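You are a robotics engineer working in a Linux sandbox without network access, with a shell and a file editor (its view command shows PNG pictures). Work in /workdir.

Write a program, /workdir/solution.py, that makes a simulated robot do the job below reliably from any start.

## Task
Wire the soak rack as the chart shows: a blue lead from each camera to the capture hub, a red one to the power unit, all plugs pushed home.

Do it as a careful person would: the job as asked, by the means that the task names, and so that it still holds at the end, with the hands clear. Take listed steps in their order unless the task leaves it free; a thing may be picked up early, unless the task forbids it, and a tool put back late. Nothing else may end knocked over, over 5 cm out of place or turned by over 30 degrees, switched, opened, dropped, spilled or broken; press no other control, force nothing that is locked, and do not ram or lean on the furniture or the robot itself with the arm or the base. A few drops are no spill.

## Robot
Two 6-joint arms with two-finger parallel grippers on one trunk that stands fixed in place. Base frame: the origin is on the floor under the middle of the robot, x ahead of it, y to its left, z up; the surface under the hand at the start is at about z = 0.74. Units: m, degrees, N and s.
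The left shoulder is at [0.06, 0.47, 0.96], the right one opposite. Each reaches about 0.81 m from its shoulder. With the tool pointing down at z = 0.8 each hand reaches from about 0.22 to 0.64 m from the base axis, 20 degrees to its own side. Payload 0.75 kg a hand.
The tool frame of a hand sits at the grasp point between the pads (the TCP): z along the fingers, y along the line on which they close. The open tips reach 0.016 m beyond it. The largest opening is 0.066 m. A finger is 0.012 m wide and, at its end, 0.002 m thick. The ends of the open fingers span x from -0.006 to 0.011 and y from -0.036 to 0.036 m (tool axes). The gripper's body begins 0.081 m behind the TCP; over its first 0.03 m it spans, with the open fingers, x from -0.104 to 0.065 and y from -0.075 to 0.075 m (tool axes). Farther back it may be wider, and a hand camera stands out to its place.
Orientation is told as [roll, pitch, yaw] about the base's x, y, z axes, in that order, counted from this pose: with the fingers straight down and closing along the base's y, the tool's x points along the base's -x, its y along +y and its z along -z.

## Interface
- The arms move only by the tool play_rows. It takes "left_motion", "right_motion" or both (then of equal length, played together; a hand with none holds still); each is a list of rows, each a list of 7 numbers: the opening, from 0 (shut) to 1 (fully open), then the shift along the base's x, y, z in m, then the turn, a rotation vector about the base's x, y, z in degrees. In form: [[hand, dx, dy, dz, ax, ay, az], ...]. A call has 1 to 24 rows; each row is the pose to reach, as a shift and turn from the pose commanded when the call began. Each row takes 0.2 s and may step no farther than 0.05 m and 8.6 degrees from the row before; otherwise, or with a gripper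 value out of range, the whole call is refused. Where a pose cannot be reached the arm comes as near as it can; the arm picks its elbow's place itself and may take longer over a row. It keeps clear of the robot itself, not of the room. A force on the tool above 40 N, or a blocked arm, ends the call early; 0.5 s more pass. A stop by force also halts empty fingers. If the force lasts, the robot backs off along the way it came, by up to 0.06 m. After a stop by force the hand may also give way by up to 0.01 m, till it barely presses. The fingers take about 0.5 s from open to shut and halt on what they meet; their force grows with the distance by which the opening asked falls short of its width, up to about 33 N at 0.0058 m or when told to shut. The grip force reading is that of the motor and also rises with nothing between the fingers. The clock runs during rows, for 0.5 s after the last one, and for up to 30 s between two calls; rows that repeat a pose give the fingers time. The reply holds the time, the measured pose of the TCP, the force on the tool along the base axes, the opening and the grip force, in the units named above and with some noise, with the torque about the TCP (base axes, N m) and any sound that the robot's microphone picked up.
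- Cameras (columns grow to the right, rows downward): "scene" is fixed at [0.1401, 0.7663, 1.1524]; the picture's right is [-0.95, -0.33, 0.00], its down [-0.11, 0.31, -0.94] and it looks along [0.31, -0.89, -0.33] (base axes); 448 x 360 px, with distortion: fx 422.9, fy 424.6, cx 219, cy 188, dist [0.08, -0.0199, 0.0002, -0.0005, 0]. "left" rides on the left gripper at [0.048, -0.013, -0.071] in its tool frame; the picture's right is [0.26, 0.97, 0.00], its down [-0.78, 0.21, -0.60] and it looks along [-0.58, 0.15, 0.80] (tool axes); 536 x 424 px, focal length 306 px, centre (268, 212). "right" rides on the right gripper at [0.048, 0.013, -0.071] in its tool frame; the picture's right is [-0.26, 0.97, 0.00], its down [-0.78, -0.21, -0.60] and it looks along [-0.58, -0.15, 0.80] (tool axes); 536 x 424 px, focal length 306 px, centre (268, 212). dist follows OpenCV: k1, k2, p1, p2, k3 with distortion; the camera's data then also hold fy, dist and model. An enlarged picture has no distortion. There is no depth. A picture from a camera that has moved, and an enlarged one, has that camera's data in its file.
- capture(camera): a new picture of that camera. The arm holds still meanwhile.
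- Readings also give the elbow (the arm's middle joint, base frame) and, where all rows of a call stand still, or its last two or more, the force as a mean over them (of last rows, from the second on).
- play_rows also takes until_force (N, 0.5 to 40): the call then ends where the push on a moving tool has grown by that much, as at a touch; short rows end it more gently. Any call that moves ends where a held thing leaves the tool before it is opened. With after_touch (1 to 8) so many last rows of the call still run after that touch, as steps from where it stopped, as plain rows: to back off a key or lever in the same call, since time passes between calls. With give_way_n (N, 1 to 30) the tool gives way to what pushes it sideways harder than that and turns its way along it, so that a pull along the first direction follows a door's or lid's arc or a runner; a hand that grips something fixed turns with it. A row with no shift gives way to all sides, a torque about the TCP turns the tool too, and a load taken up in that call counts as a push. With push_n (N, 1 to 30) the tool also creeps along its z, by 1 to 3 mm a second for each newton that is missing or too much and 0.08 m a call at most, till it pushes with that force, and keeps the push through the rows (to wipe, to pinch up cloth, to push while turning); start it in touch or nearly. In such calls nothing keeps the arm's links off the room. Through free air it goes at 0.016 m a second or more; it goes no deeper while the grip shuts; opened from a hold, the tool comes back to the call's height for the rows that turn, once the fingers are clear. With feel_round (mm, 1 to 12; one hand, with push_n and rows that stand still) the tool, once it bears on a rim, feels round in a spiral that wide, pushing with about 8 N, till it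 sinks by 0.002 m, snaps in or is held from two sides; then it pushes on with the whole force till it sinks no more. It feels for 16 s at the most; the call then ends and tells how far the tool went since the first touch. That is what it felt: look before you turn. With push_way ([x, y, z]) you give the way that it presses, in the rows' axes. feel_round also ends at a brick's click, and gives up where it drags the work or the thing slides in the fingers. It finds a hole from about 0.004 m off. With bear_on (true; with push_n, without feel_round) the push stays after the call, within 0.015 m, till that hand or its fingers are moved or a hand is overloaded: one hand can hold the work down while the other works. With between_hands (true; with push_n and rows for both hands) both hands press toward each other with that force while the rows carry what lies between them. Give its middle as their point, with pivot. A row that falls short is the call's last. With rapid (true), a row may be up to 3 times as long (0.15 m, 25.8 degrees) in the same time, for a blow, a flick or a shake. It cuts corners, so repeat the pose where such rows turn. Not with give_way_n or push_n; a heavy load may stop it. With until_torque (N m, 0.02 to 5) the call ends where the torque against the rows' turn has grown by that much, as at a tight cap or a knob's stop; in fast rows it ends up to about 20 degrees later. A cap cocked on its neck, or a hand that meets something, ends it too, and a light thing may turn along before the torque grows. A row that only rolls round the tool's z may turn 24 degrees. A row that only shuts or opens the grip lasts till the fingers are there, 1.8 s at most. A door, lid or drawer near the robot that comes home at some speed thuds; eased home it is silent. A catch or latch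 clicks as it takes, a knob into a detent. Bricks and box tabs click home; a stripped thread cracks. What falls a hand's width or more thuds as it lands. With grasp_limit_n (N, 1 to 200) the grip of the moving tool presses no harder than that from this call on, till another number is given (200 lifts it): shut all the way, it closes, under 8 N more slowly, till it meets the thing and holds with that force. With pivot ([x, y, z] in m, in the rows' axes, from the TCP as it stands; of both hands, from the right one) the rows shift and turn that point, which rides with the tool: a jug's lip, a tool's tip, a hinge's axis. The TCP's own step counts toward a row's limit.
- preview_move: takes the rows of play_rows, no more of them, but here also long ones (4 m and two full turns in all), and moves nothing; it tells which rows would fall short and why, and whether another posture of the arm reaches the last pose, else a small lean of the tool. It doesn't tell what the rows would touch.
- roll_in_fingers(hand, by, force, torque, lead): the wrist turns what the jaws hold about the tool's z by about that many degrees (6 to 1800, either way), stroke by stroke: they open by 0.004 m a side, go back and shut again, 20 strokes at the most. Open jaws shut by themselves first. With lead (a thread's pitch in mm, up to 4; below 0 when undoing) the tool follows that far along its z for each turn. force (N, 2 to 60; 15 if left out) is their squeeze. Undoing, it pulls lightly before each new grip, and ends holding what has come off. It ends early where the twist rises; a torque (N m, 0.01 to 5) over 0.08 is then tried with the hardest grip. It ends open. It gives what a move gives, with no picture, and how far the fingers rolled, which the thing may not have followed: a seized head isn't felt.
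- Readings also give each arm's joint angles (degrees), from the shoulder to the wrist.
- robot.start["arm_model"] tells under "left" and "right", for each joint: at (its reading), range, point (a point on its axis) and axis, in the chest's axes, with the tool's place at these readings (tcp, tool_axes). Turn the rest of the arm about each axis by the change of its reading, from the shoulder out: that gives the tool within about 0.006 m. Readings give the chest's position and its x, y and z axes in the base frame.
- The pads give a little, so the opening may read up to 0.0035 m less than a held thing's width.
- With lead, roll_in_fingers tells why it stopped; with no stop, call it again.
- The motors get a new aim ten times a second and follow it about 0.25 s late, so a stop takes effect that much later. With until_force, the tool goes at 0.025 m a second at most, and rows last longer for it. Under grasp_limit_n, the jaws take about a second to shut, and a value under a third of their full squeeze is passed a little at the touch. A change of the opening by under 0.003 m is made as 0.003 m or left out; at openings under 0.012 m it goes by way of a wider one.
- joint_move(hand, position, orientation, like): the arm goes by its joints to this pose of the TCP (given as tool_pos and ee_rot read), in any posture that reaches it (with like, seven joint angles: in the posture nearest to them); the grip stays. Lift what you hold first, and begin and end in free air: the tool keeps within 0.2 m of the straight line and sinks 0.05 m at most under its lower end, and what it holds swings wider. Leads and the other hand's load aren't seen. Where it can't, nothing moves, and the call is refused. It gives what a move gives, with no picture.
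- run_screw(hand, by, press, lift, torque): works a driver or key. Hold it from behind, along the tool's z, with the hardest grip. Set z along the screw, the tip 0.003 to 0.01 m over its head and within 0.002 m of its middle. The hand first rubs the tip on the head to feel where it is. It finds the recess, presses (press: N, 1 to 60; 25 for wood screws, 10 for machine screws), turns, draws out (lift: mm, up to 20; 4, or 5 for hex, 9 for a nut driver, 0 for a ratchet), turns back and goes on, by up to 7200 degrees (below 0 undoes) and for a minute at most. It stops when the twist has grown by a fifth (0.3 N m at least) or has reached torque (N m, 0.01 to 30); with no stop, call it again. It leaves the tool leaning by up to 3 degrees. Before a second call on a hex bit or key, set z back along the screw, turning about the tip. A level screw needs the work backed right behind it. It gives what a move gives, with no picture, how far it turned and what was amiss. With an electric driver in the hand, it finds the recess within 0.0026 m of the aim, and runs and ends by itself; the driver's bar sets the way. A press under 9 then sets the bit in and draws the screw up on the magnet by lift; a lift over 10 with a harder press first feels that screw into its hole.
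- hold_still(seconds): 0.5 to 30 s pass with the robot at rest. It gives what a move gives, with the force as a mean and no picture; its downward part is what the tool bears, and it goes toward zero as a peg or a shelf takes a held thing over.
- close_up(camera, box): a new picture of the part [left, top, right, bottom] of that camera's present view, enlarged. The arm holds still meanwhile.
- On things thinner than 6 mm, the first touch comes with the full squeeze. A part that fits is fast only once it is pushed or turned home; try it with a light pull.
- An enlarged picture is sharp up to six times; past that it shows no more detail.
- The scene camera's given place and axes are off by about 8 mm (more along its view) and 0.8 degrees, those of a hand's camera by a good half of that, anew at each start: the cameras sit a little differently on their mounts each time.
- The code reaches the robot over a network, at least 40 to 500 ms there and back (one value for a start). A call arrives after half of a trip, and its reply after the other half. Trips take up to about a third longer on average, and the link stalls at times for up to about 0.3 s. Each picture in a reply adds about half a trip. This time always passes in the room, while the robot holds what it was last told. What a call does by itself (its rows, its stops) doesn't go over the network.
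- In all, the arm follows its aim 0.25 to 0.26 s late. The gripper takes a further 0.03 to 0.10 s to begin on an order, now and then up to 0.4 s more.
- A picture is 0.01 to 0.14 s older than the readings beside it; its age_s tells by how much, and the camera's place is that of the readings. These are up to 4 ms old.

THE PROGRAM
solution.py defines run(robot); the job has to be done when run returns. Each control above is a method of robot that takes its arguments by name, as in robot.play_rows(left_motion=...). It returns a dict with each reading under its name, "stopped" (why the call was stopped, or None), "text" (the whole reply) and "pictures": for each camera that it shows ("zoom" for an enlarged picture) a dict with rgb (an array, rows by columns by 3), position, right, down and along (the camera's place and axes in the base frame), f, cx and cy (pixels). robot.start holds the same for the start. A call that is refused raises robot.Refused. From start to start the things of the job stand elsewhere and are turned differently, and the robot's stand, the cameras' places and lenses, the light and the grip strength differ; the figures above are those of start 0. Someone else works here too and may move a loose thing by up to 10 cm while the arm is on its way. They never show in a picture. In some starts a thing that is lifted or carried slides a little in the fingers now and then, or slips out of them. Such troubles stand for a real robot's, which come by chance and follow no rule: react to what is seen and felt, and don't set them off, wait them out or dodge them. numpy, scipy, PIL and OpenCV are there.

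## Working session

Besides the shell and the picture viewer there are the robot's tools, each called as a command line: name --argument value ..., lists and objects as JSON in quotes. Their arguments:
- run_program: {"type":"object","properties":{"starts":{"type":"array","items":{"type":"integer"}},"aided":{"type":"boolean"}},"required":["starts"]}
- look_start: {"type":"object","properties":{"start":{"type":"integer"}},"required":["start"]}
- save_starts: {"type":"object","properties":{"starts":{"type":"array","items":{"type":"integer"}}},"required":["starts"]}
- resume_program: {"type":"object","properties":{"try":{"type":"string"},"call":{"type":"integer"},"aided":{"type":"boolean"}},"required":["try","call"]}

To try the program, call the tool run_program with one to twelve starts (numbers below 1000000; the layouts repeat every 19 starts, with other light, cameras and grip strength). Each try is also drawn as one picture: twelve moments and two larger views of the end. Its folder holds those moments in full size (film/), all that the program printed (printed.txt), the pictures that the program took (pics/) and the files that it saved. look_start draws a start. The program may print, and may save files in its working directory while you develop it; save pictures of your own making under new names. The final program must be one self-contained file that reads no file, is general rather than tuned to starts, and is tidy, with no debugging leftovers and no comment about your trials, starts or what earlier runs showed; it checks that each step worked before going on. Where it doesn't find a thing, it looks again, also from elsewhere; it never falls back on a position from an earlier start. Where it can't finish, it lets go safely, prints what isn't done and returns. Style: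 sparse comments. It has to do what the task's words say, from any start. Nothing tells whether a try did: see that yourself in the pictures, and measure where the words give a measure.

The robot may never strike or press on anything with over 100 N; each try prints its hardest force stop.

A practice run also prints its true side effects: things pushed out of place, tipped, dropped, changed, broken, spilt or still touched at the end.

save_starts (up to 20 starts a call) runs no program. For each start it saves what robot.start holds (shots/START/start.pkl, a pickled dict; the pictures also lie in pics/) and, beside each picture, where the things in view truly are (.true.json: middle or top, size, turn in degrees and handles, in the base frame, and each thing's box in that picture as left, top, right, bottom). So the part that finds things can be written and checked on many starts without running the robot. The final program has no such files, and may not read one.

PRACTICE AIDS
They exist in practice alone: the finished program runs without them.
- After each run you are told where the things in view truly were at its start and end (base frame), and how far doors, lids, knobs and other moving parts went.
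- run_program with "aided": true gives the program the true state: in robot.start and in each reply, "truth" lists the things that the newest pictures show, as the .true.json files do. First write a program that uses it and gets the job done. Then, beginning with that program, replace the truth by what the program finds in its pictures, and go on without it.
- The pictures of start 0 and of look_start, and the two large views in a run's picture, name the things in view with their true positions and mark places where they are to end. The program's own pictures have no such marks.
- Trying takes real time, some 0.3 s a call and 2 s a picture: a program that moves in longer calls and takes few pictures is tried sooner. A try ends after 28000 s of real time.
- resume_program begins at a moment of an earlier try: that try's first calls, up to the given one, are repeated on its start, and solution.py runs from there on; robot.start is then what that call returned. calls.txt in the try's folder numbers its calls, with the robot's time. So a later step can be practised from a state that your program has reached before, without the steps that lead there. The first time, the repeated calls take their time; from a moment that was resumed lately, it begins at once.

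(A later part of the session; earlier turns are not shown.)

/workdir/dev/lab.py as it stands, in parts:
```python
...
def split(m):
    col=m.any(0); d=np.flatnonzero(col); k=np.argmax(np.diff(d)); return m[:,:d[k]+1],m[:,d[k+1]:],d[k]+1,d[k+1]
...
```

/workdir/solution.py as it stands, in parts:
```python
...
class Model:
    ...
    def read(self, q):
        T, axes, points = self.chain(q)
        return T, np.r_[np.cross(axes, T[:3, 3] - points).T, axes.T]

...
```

View /workdir/v/a.png

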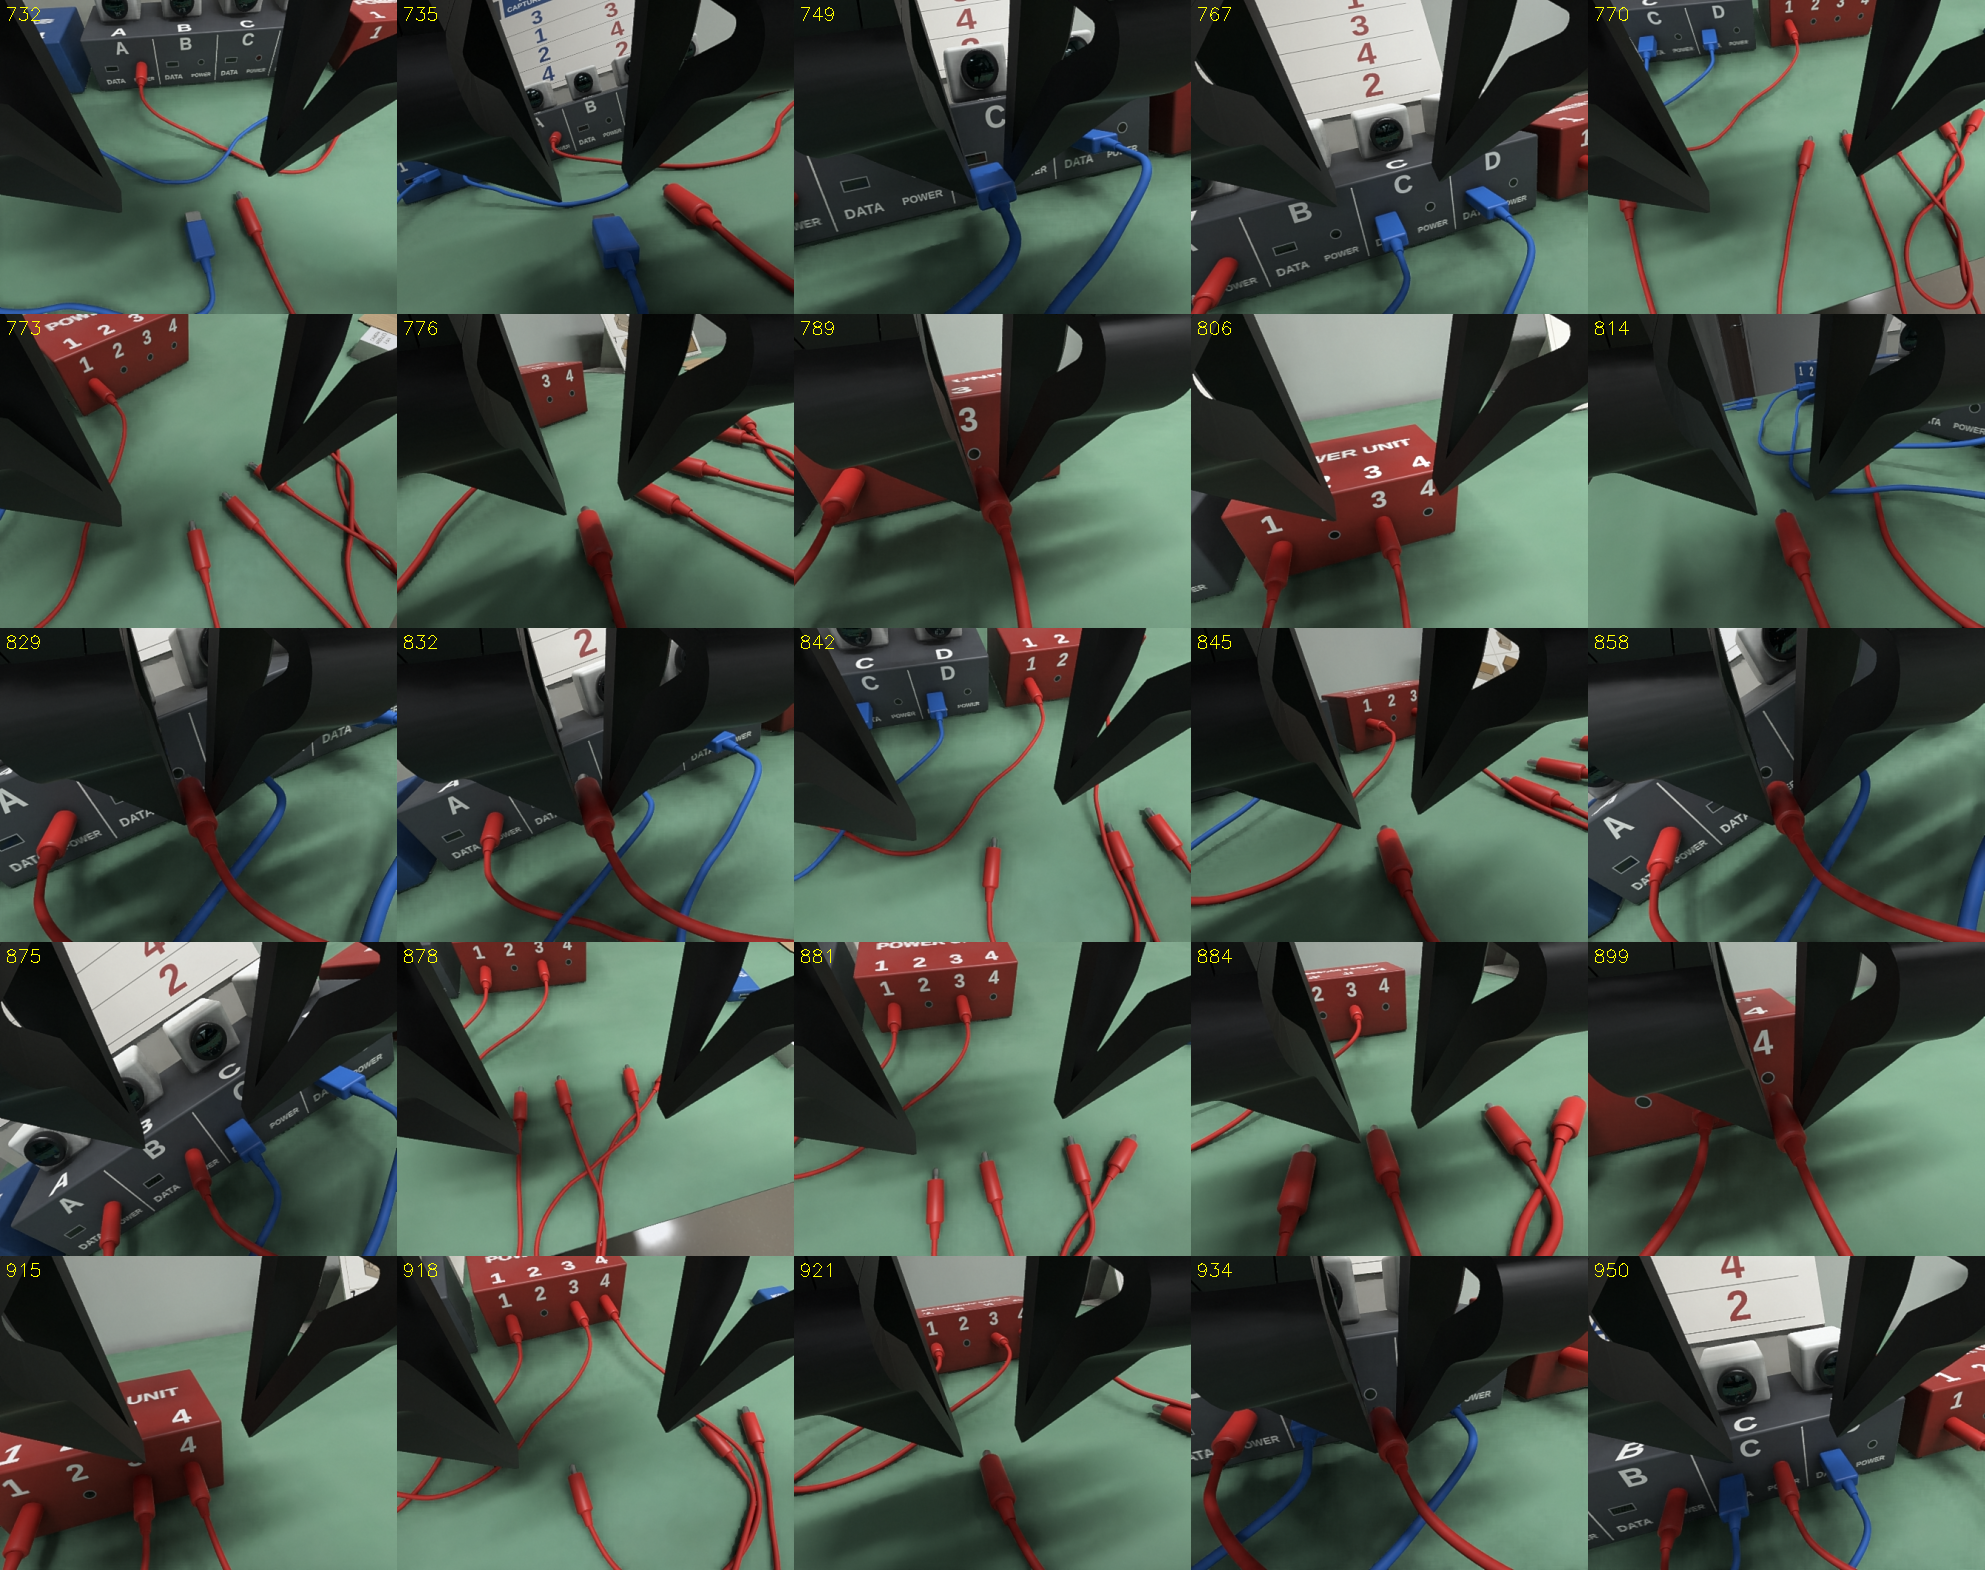

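View /workdir/v/b.png

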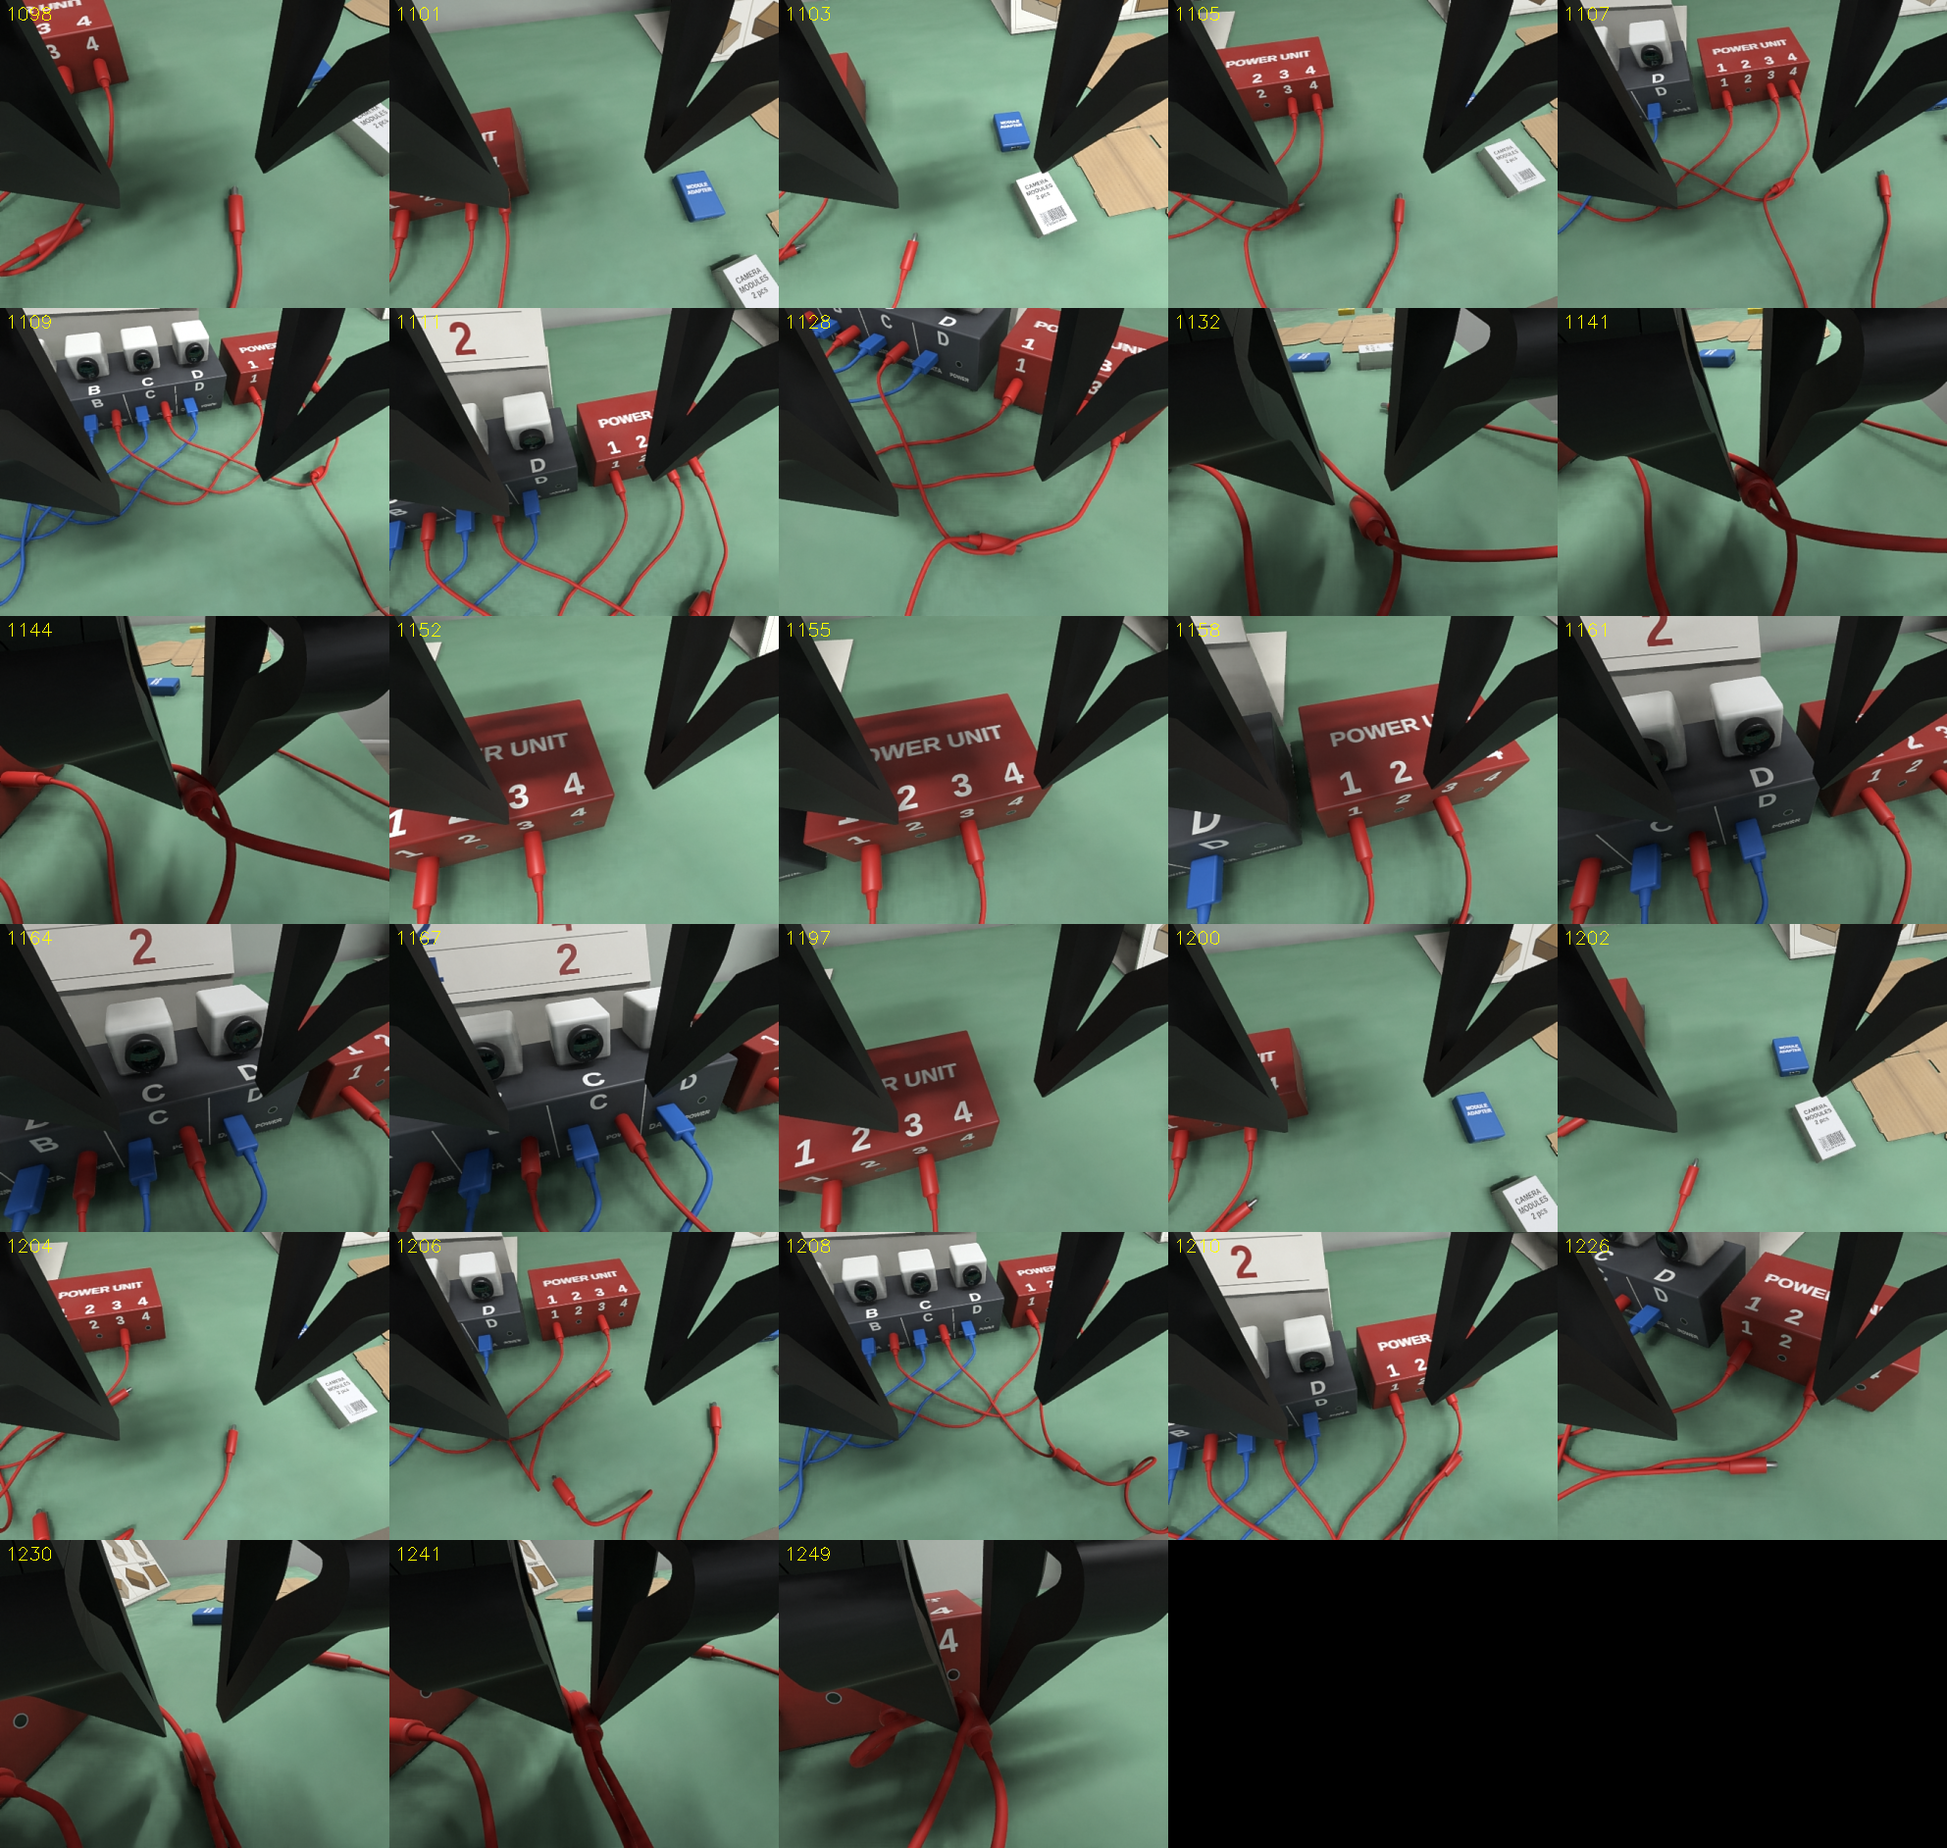

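View /workdir/v/c.png

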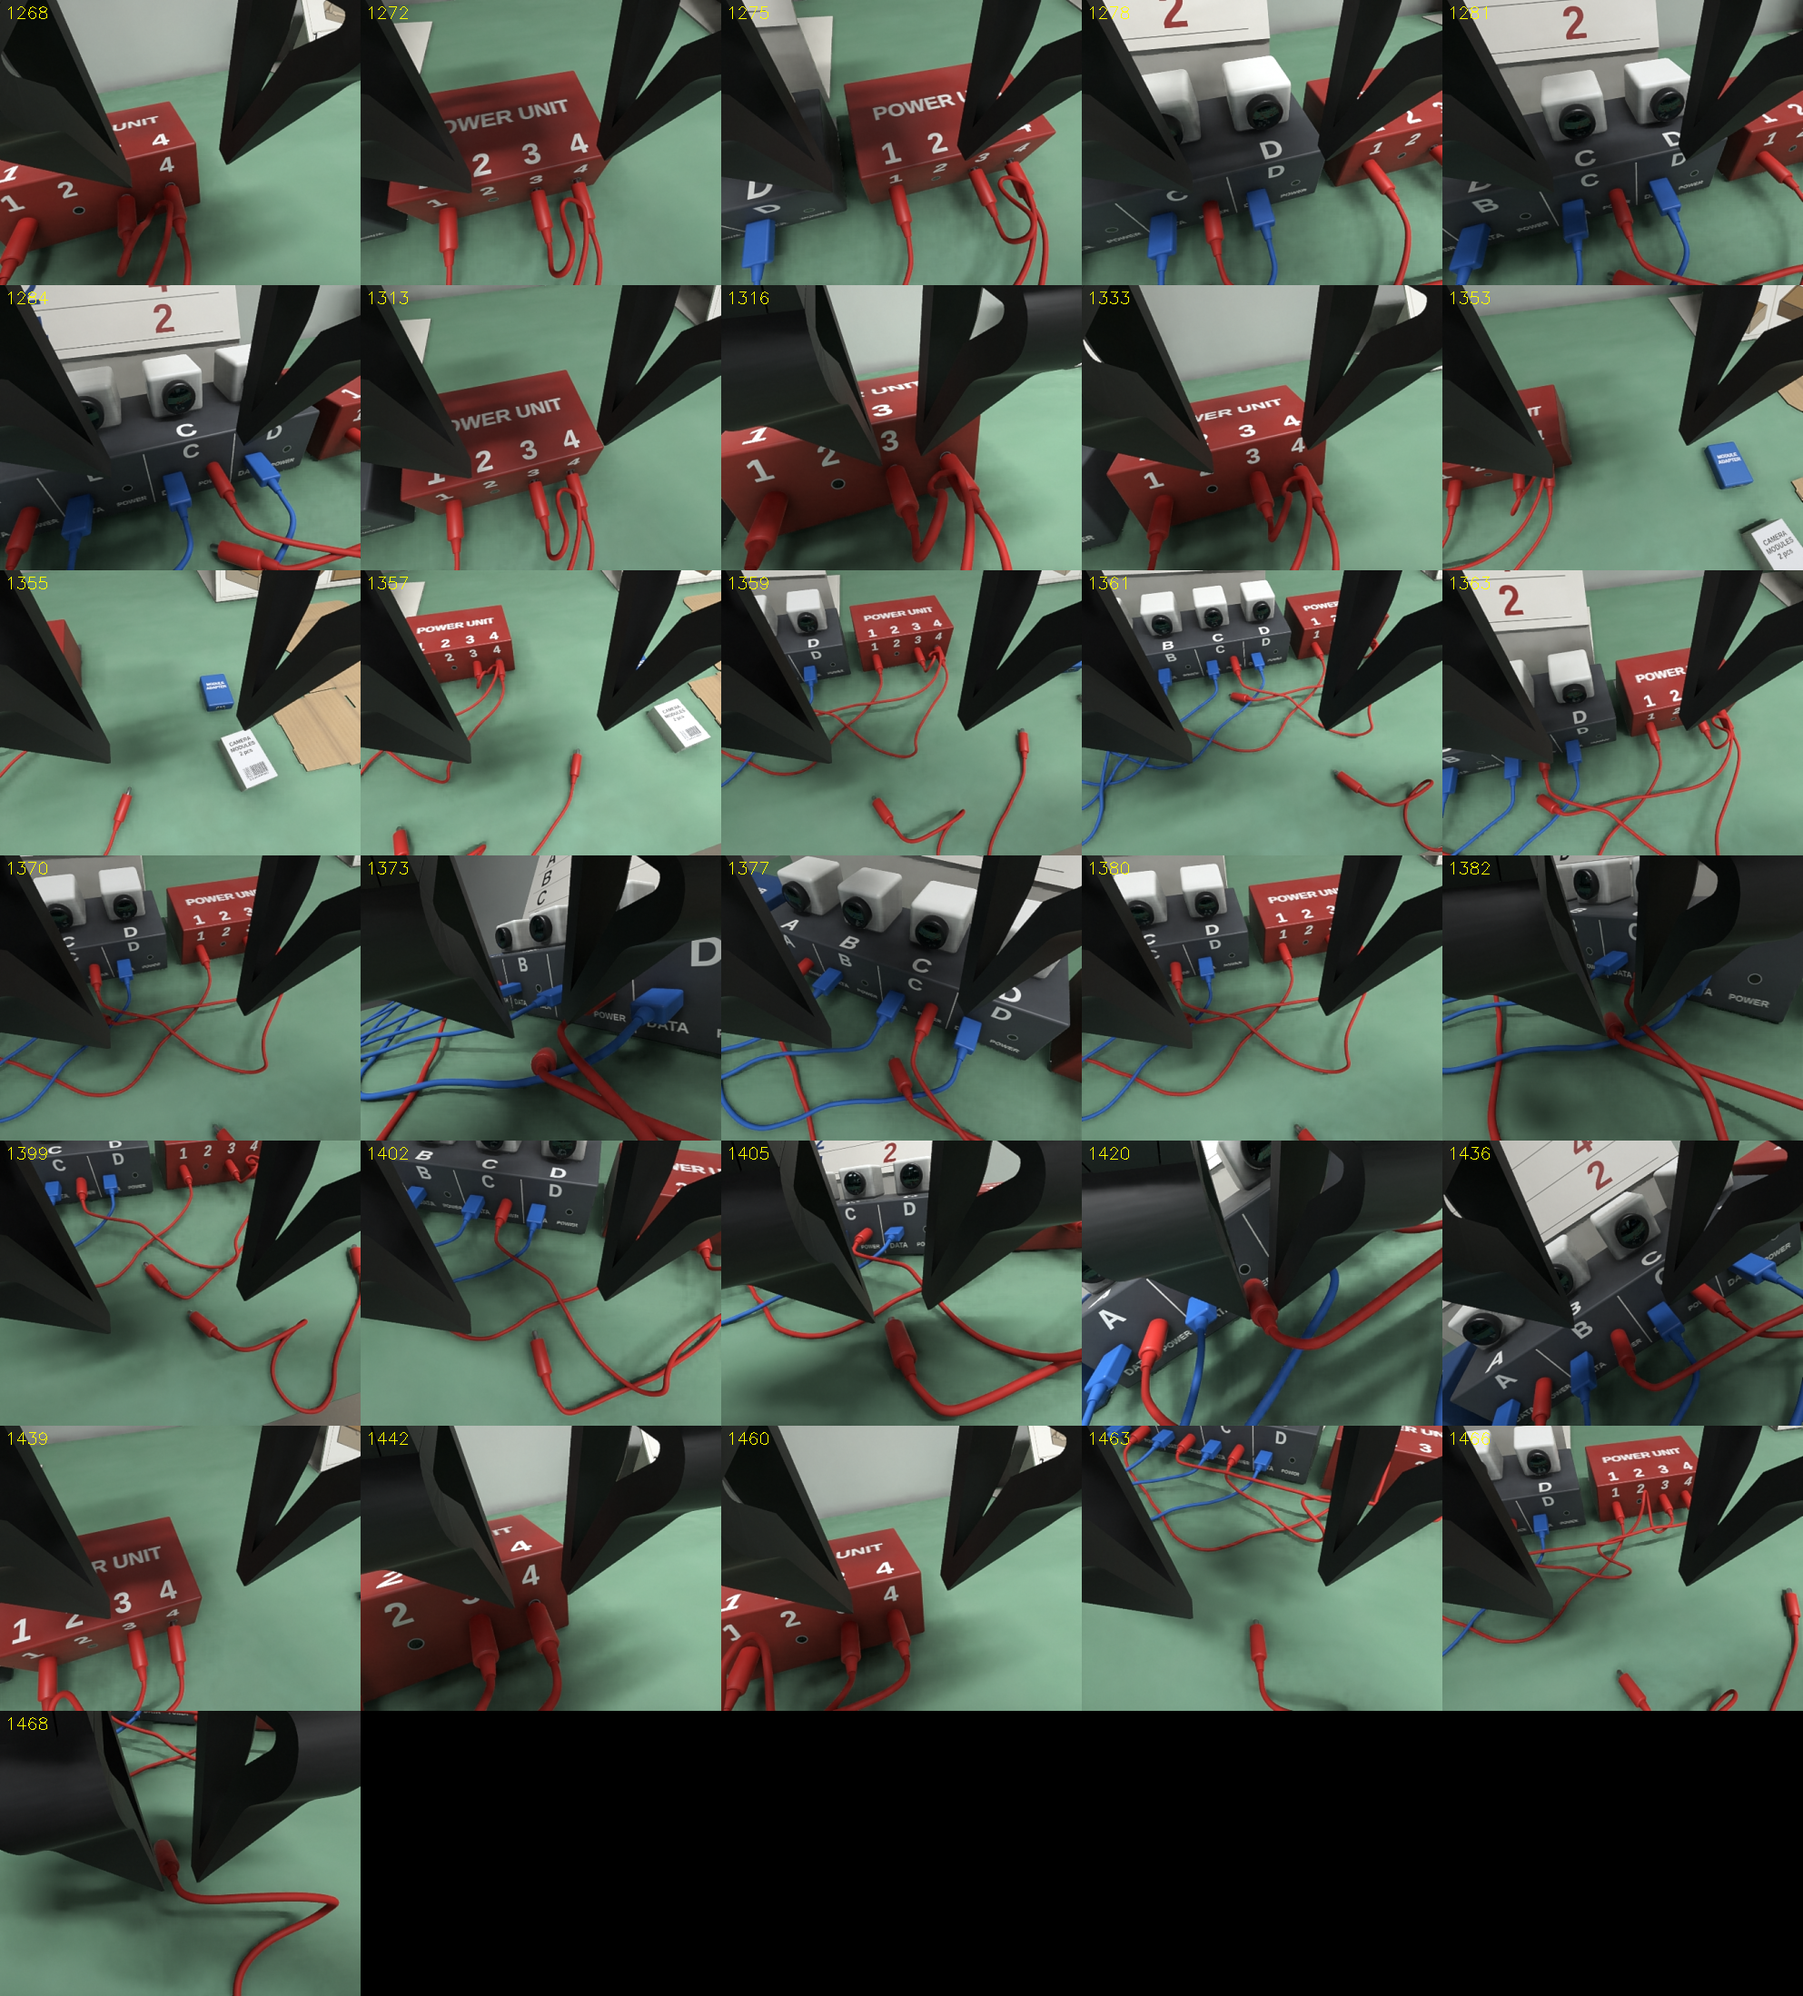

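```bash
cd /workdir/runs; python3 - <<'E'
import glob,re,cv2,numpy as np
for r in sorted(glob.glob('058_*')+glob.glob('061_*')):
    s=''.join({'play_rows':'p','capture':'c','close_up':'z','joint_move':'j'}[l.split()[-1]] for l in open(r+'/calls.txt') if l.strip())
    runs=[(m.start(),m.group().count('z')) for m in re.finditer(r'(?:p{1,2}cz){6,}',s)]
    print(r,len(s),runs)
P='061_start369/pics/'
ims=[cv2.resize(cv2.imread(P+f)[y:y+200,x:x+330],None,fx=3,fy=3,interpolation=cv2.INTER_CUBIC) for f,x,y in (('1534_right.png',200,0),('1566_right.png',0,0),('1569_right.png',0,0),('1626_right.png',90,40))]
cv2.imwrite('/workdir/v/a.png',np.vstack([np.hstack(ims[:2]),np.hstack(ims[2:])]))
Z=[cv2.resize(cv2.imread(P+f'{k}_zoom.png'),(495,392)) for k in (1555,1558,1561,1564,1567,1570,1573,1576)]
cv2.imwrite('/workdir/v/b.png',np.vstack([np.hstack(Z[:4]),np.hstack(Z[4:])]))
E
```

```text
058_start332 1110 [(1030, 17)]
058_start333 1166 [(1086, 17)]
058_start334 1263 [(1182, 9), (1211, 8)]
058_start335 1103 [(1023, 17)]
058_start336 1040 [(960, 17)]
058_start337 1200 [(1050, 19), (1120, 17)]
058_start338 1110 [(1030, 17)]
058_start339 1038 [(958, 17)]
058_start340 1452 [(1194, 19), (1292, 17), (1372, 17)]
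058_start341 1151 [(1071, 17)]
058_start342 1326 [(1172, 19), (1246, 17)]
058_start343 1124 [(1044, 17)]
061_start351 1287 [(1207, 17)]
061_start352 1198 [(1118, 17)]
061_start353 1463 [(618, 6), (1263, 19), (1383, 17)]
061_start354 1125 [(1045, 17)]
061_start355 1094 [(1014, 17)]
061_start356 1152 [(1072, 17)]
061_start357 1127 [(1047, 17)]
061_start358 1048 [(968, 17)]
061_start362 1128 [(1048, 17)]
061_start365 1442 [(1216, 19), (1288, 19), (1362, 17)]
061_start367 1088 [(1008, 17)]
061_start369 1556 [(1083, 15), (1198, 16), (1476, 17)]
```

View /workdir/v/a.png

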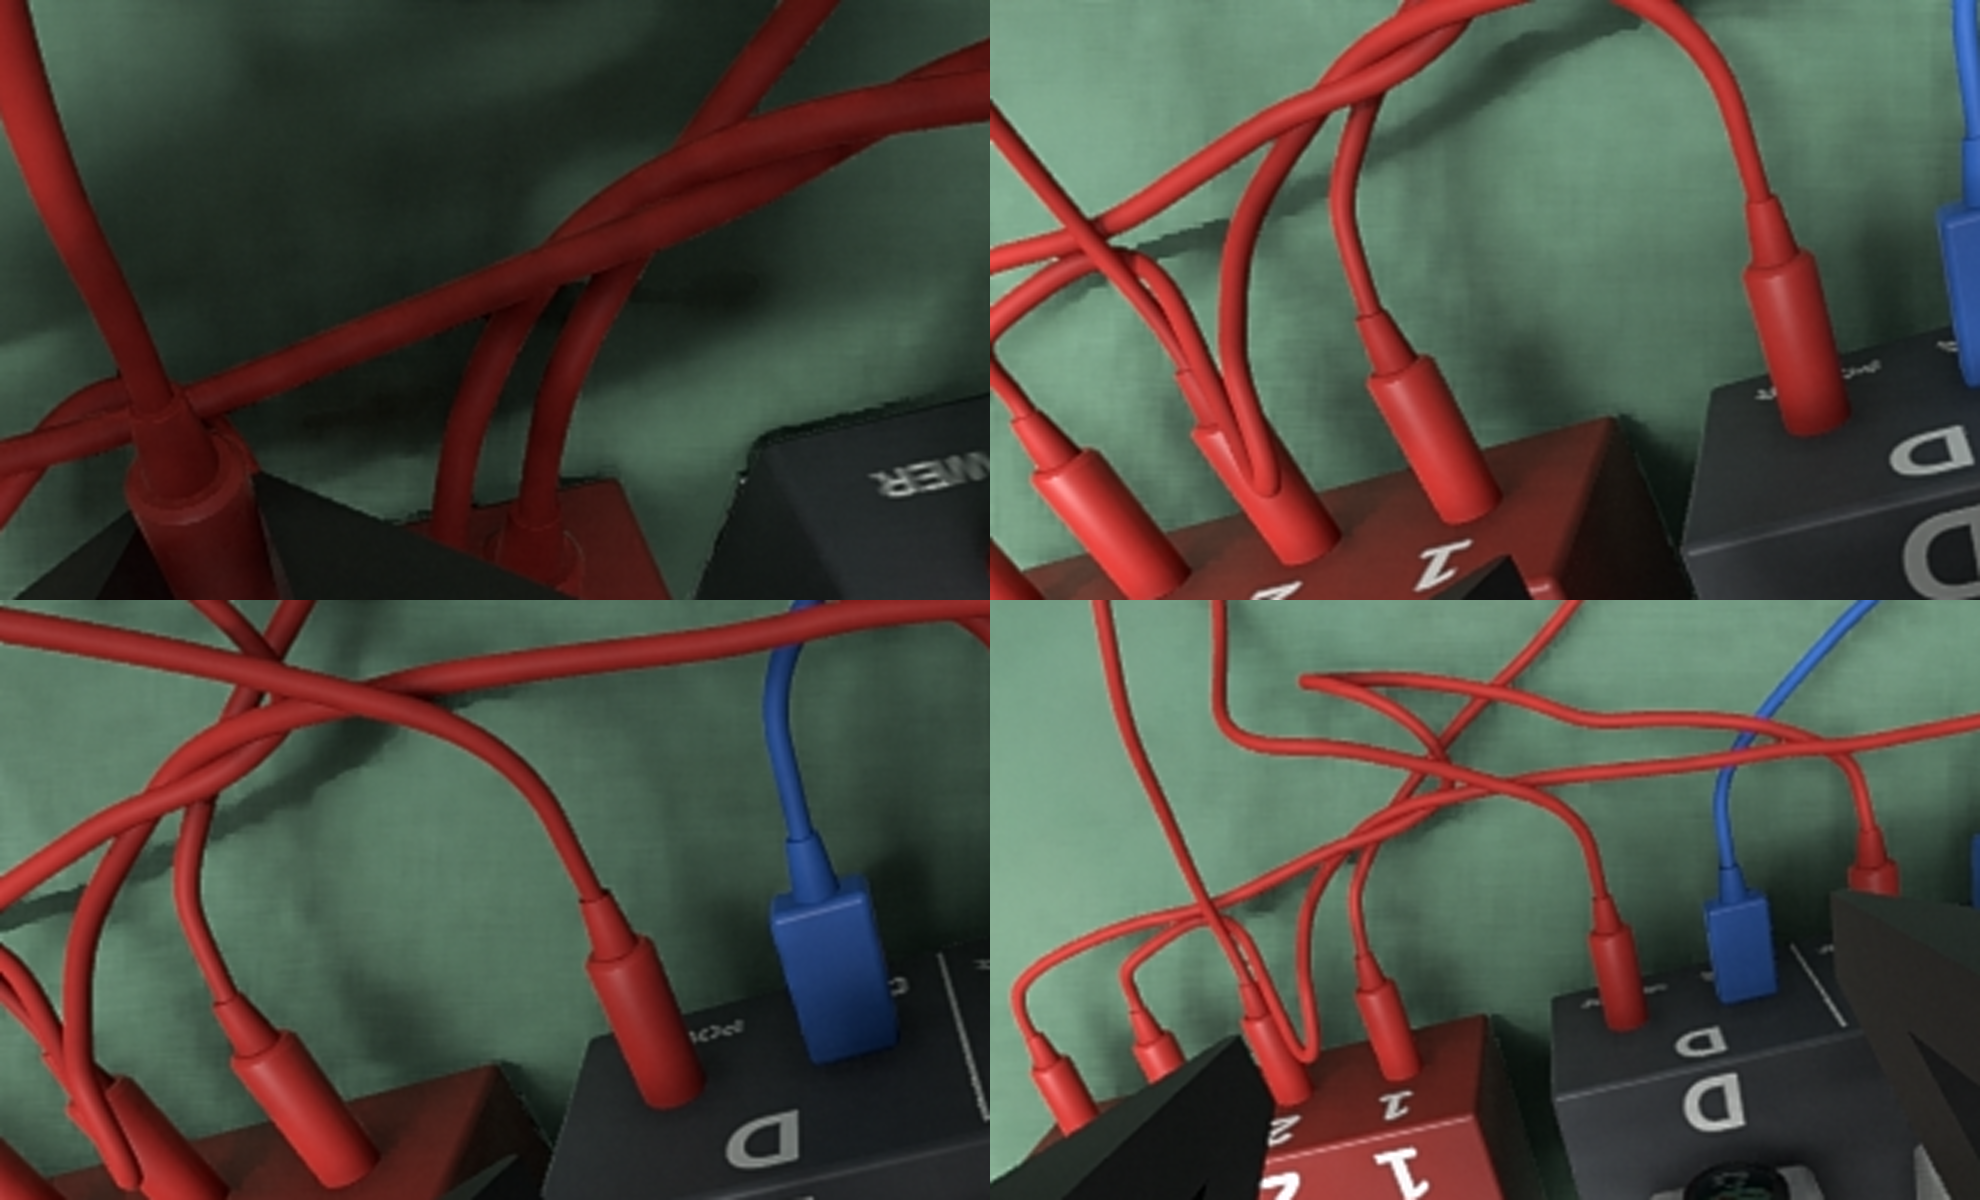

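View /workdir/v/b.png

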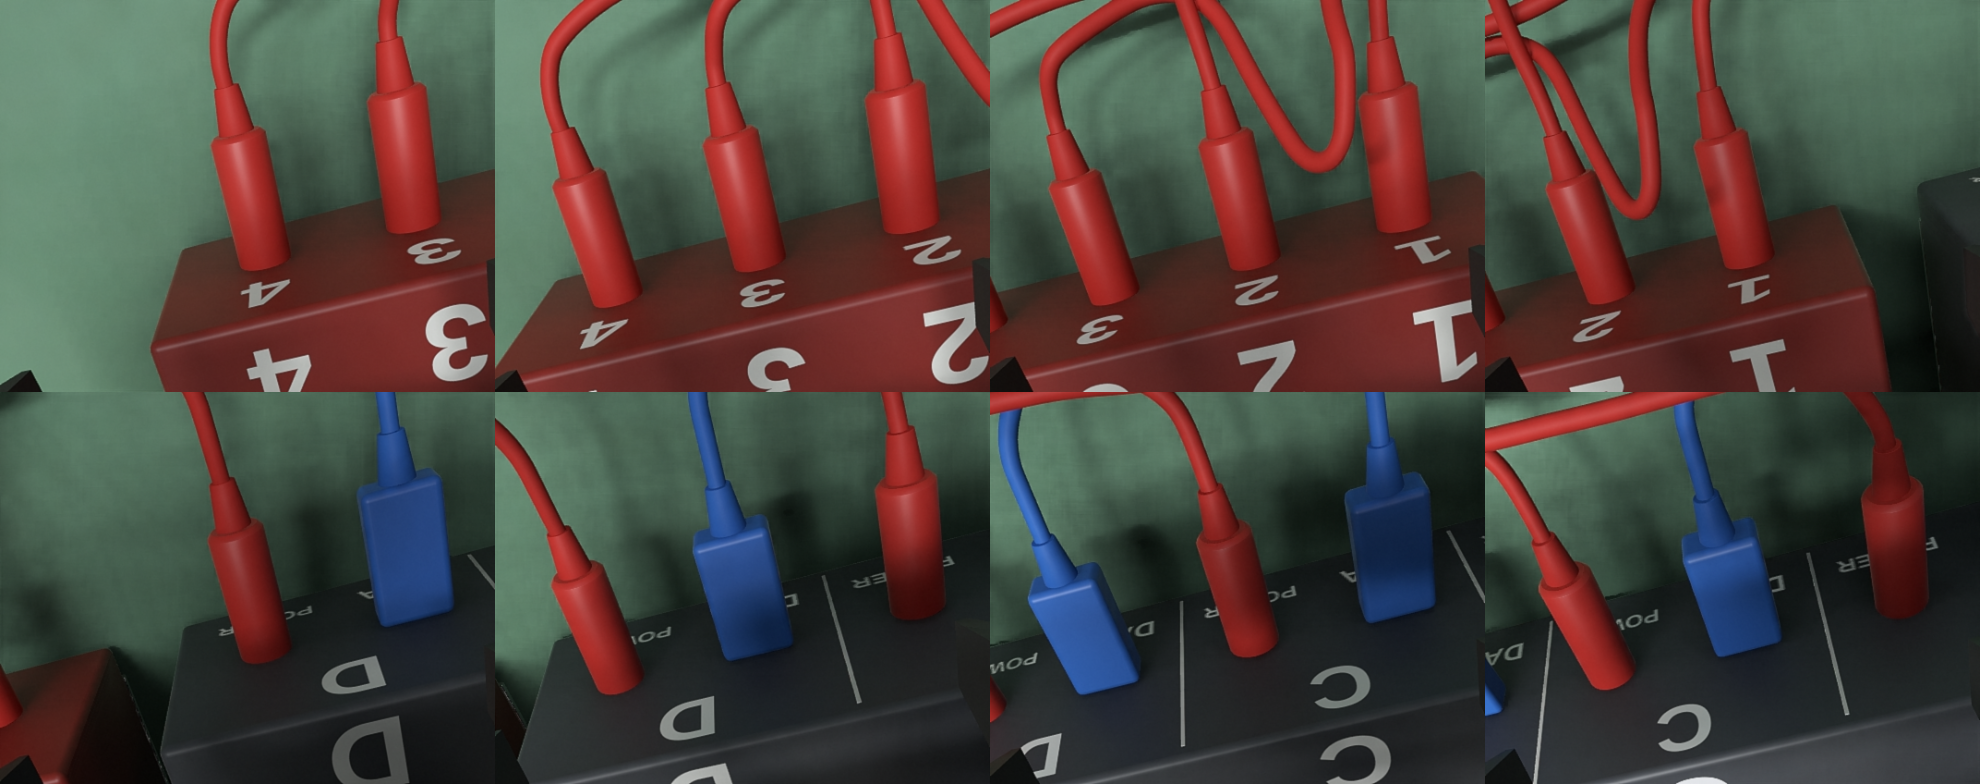

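```bash
cd /workdir && md5sum solution.py solution_058.py && python3 -c "import ast,sys; ast.parse(open('solution.py').read()); print('parses')" && wc -l solution.py && grep -nE "open\(|pickle|imwrite|\.save\(|truth|np\.load|imread" solution.py | head
```

```text
ec1f18e440900087db3c3a7a9a44f930  solution.py
ec1f18e440900087db3c3a7a9a44f930  solution_058.py
parses
1901 solution.py
```

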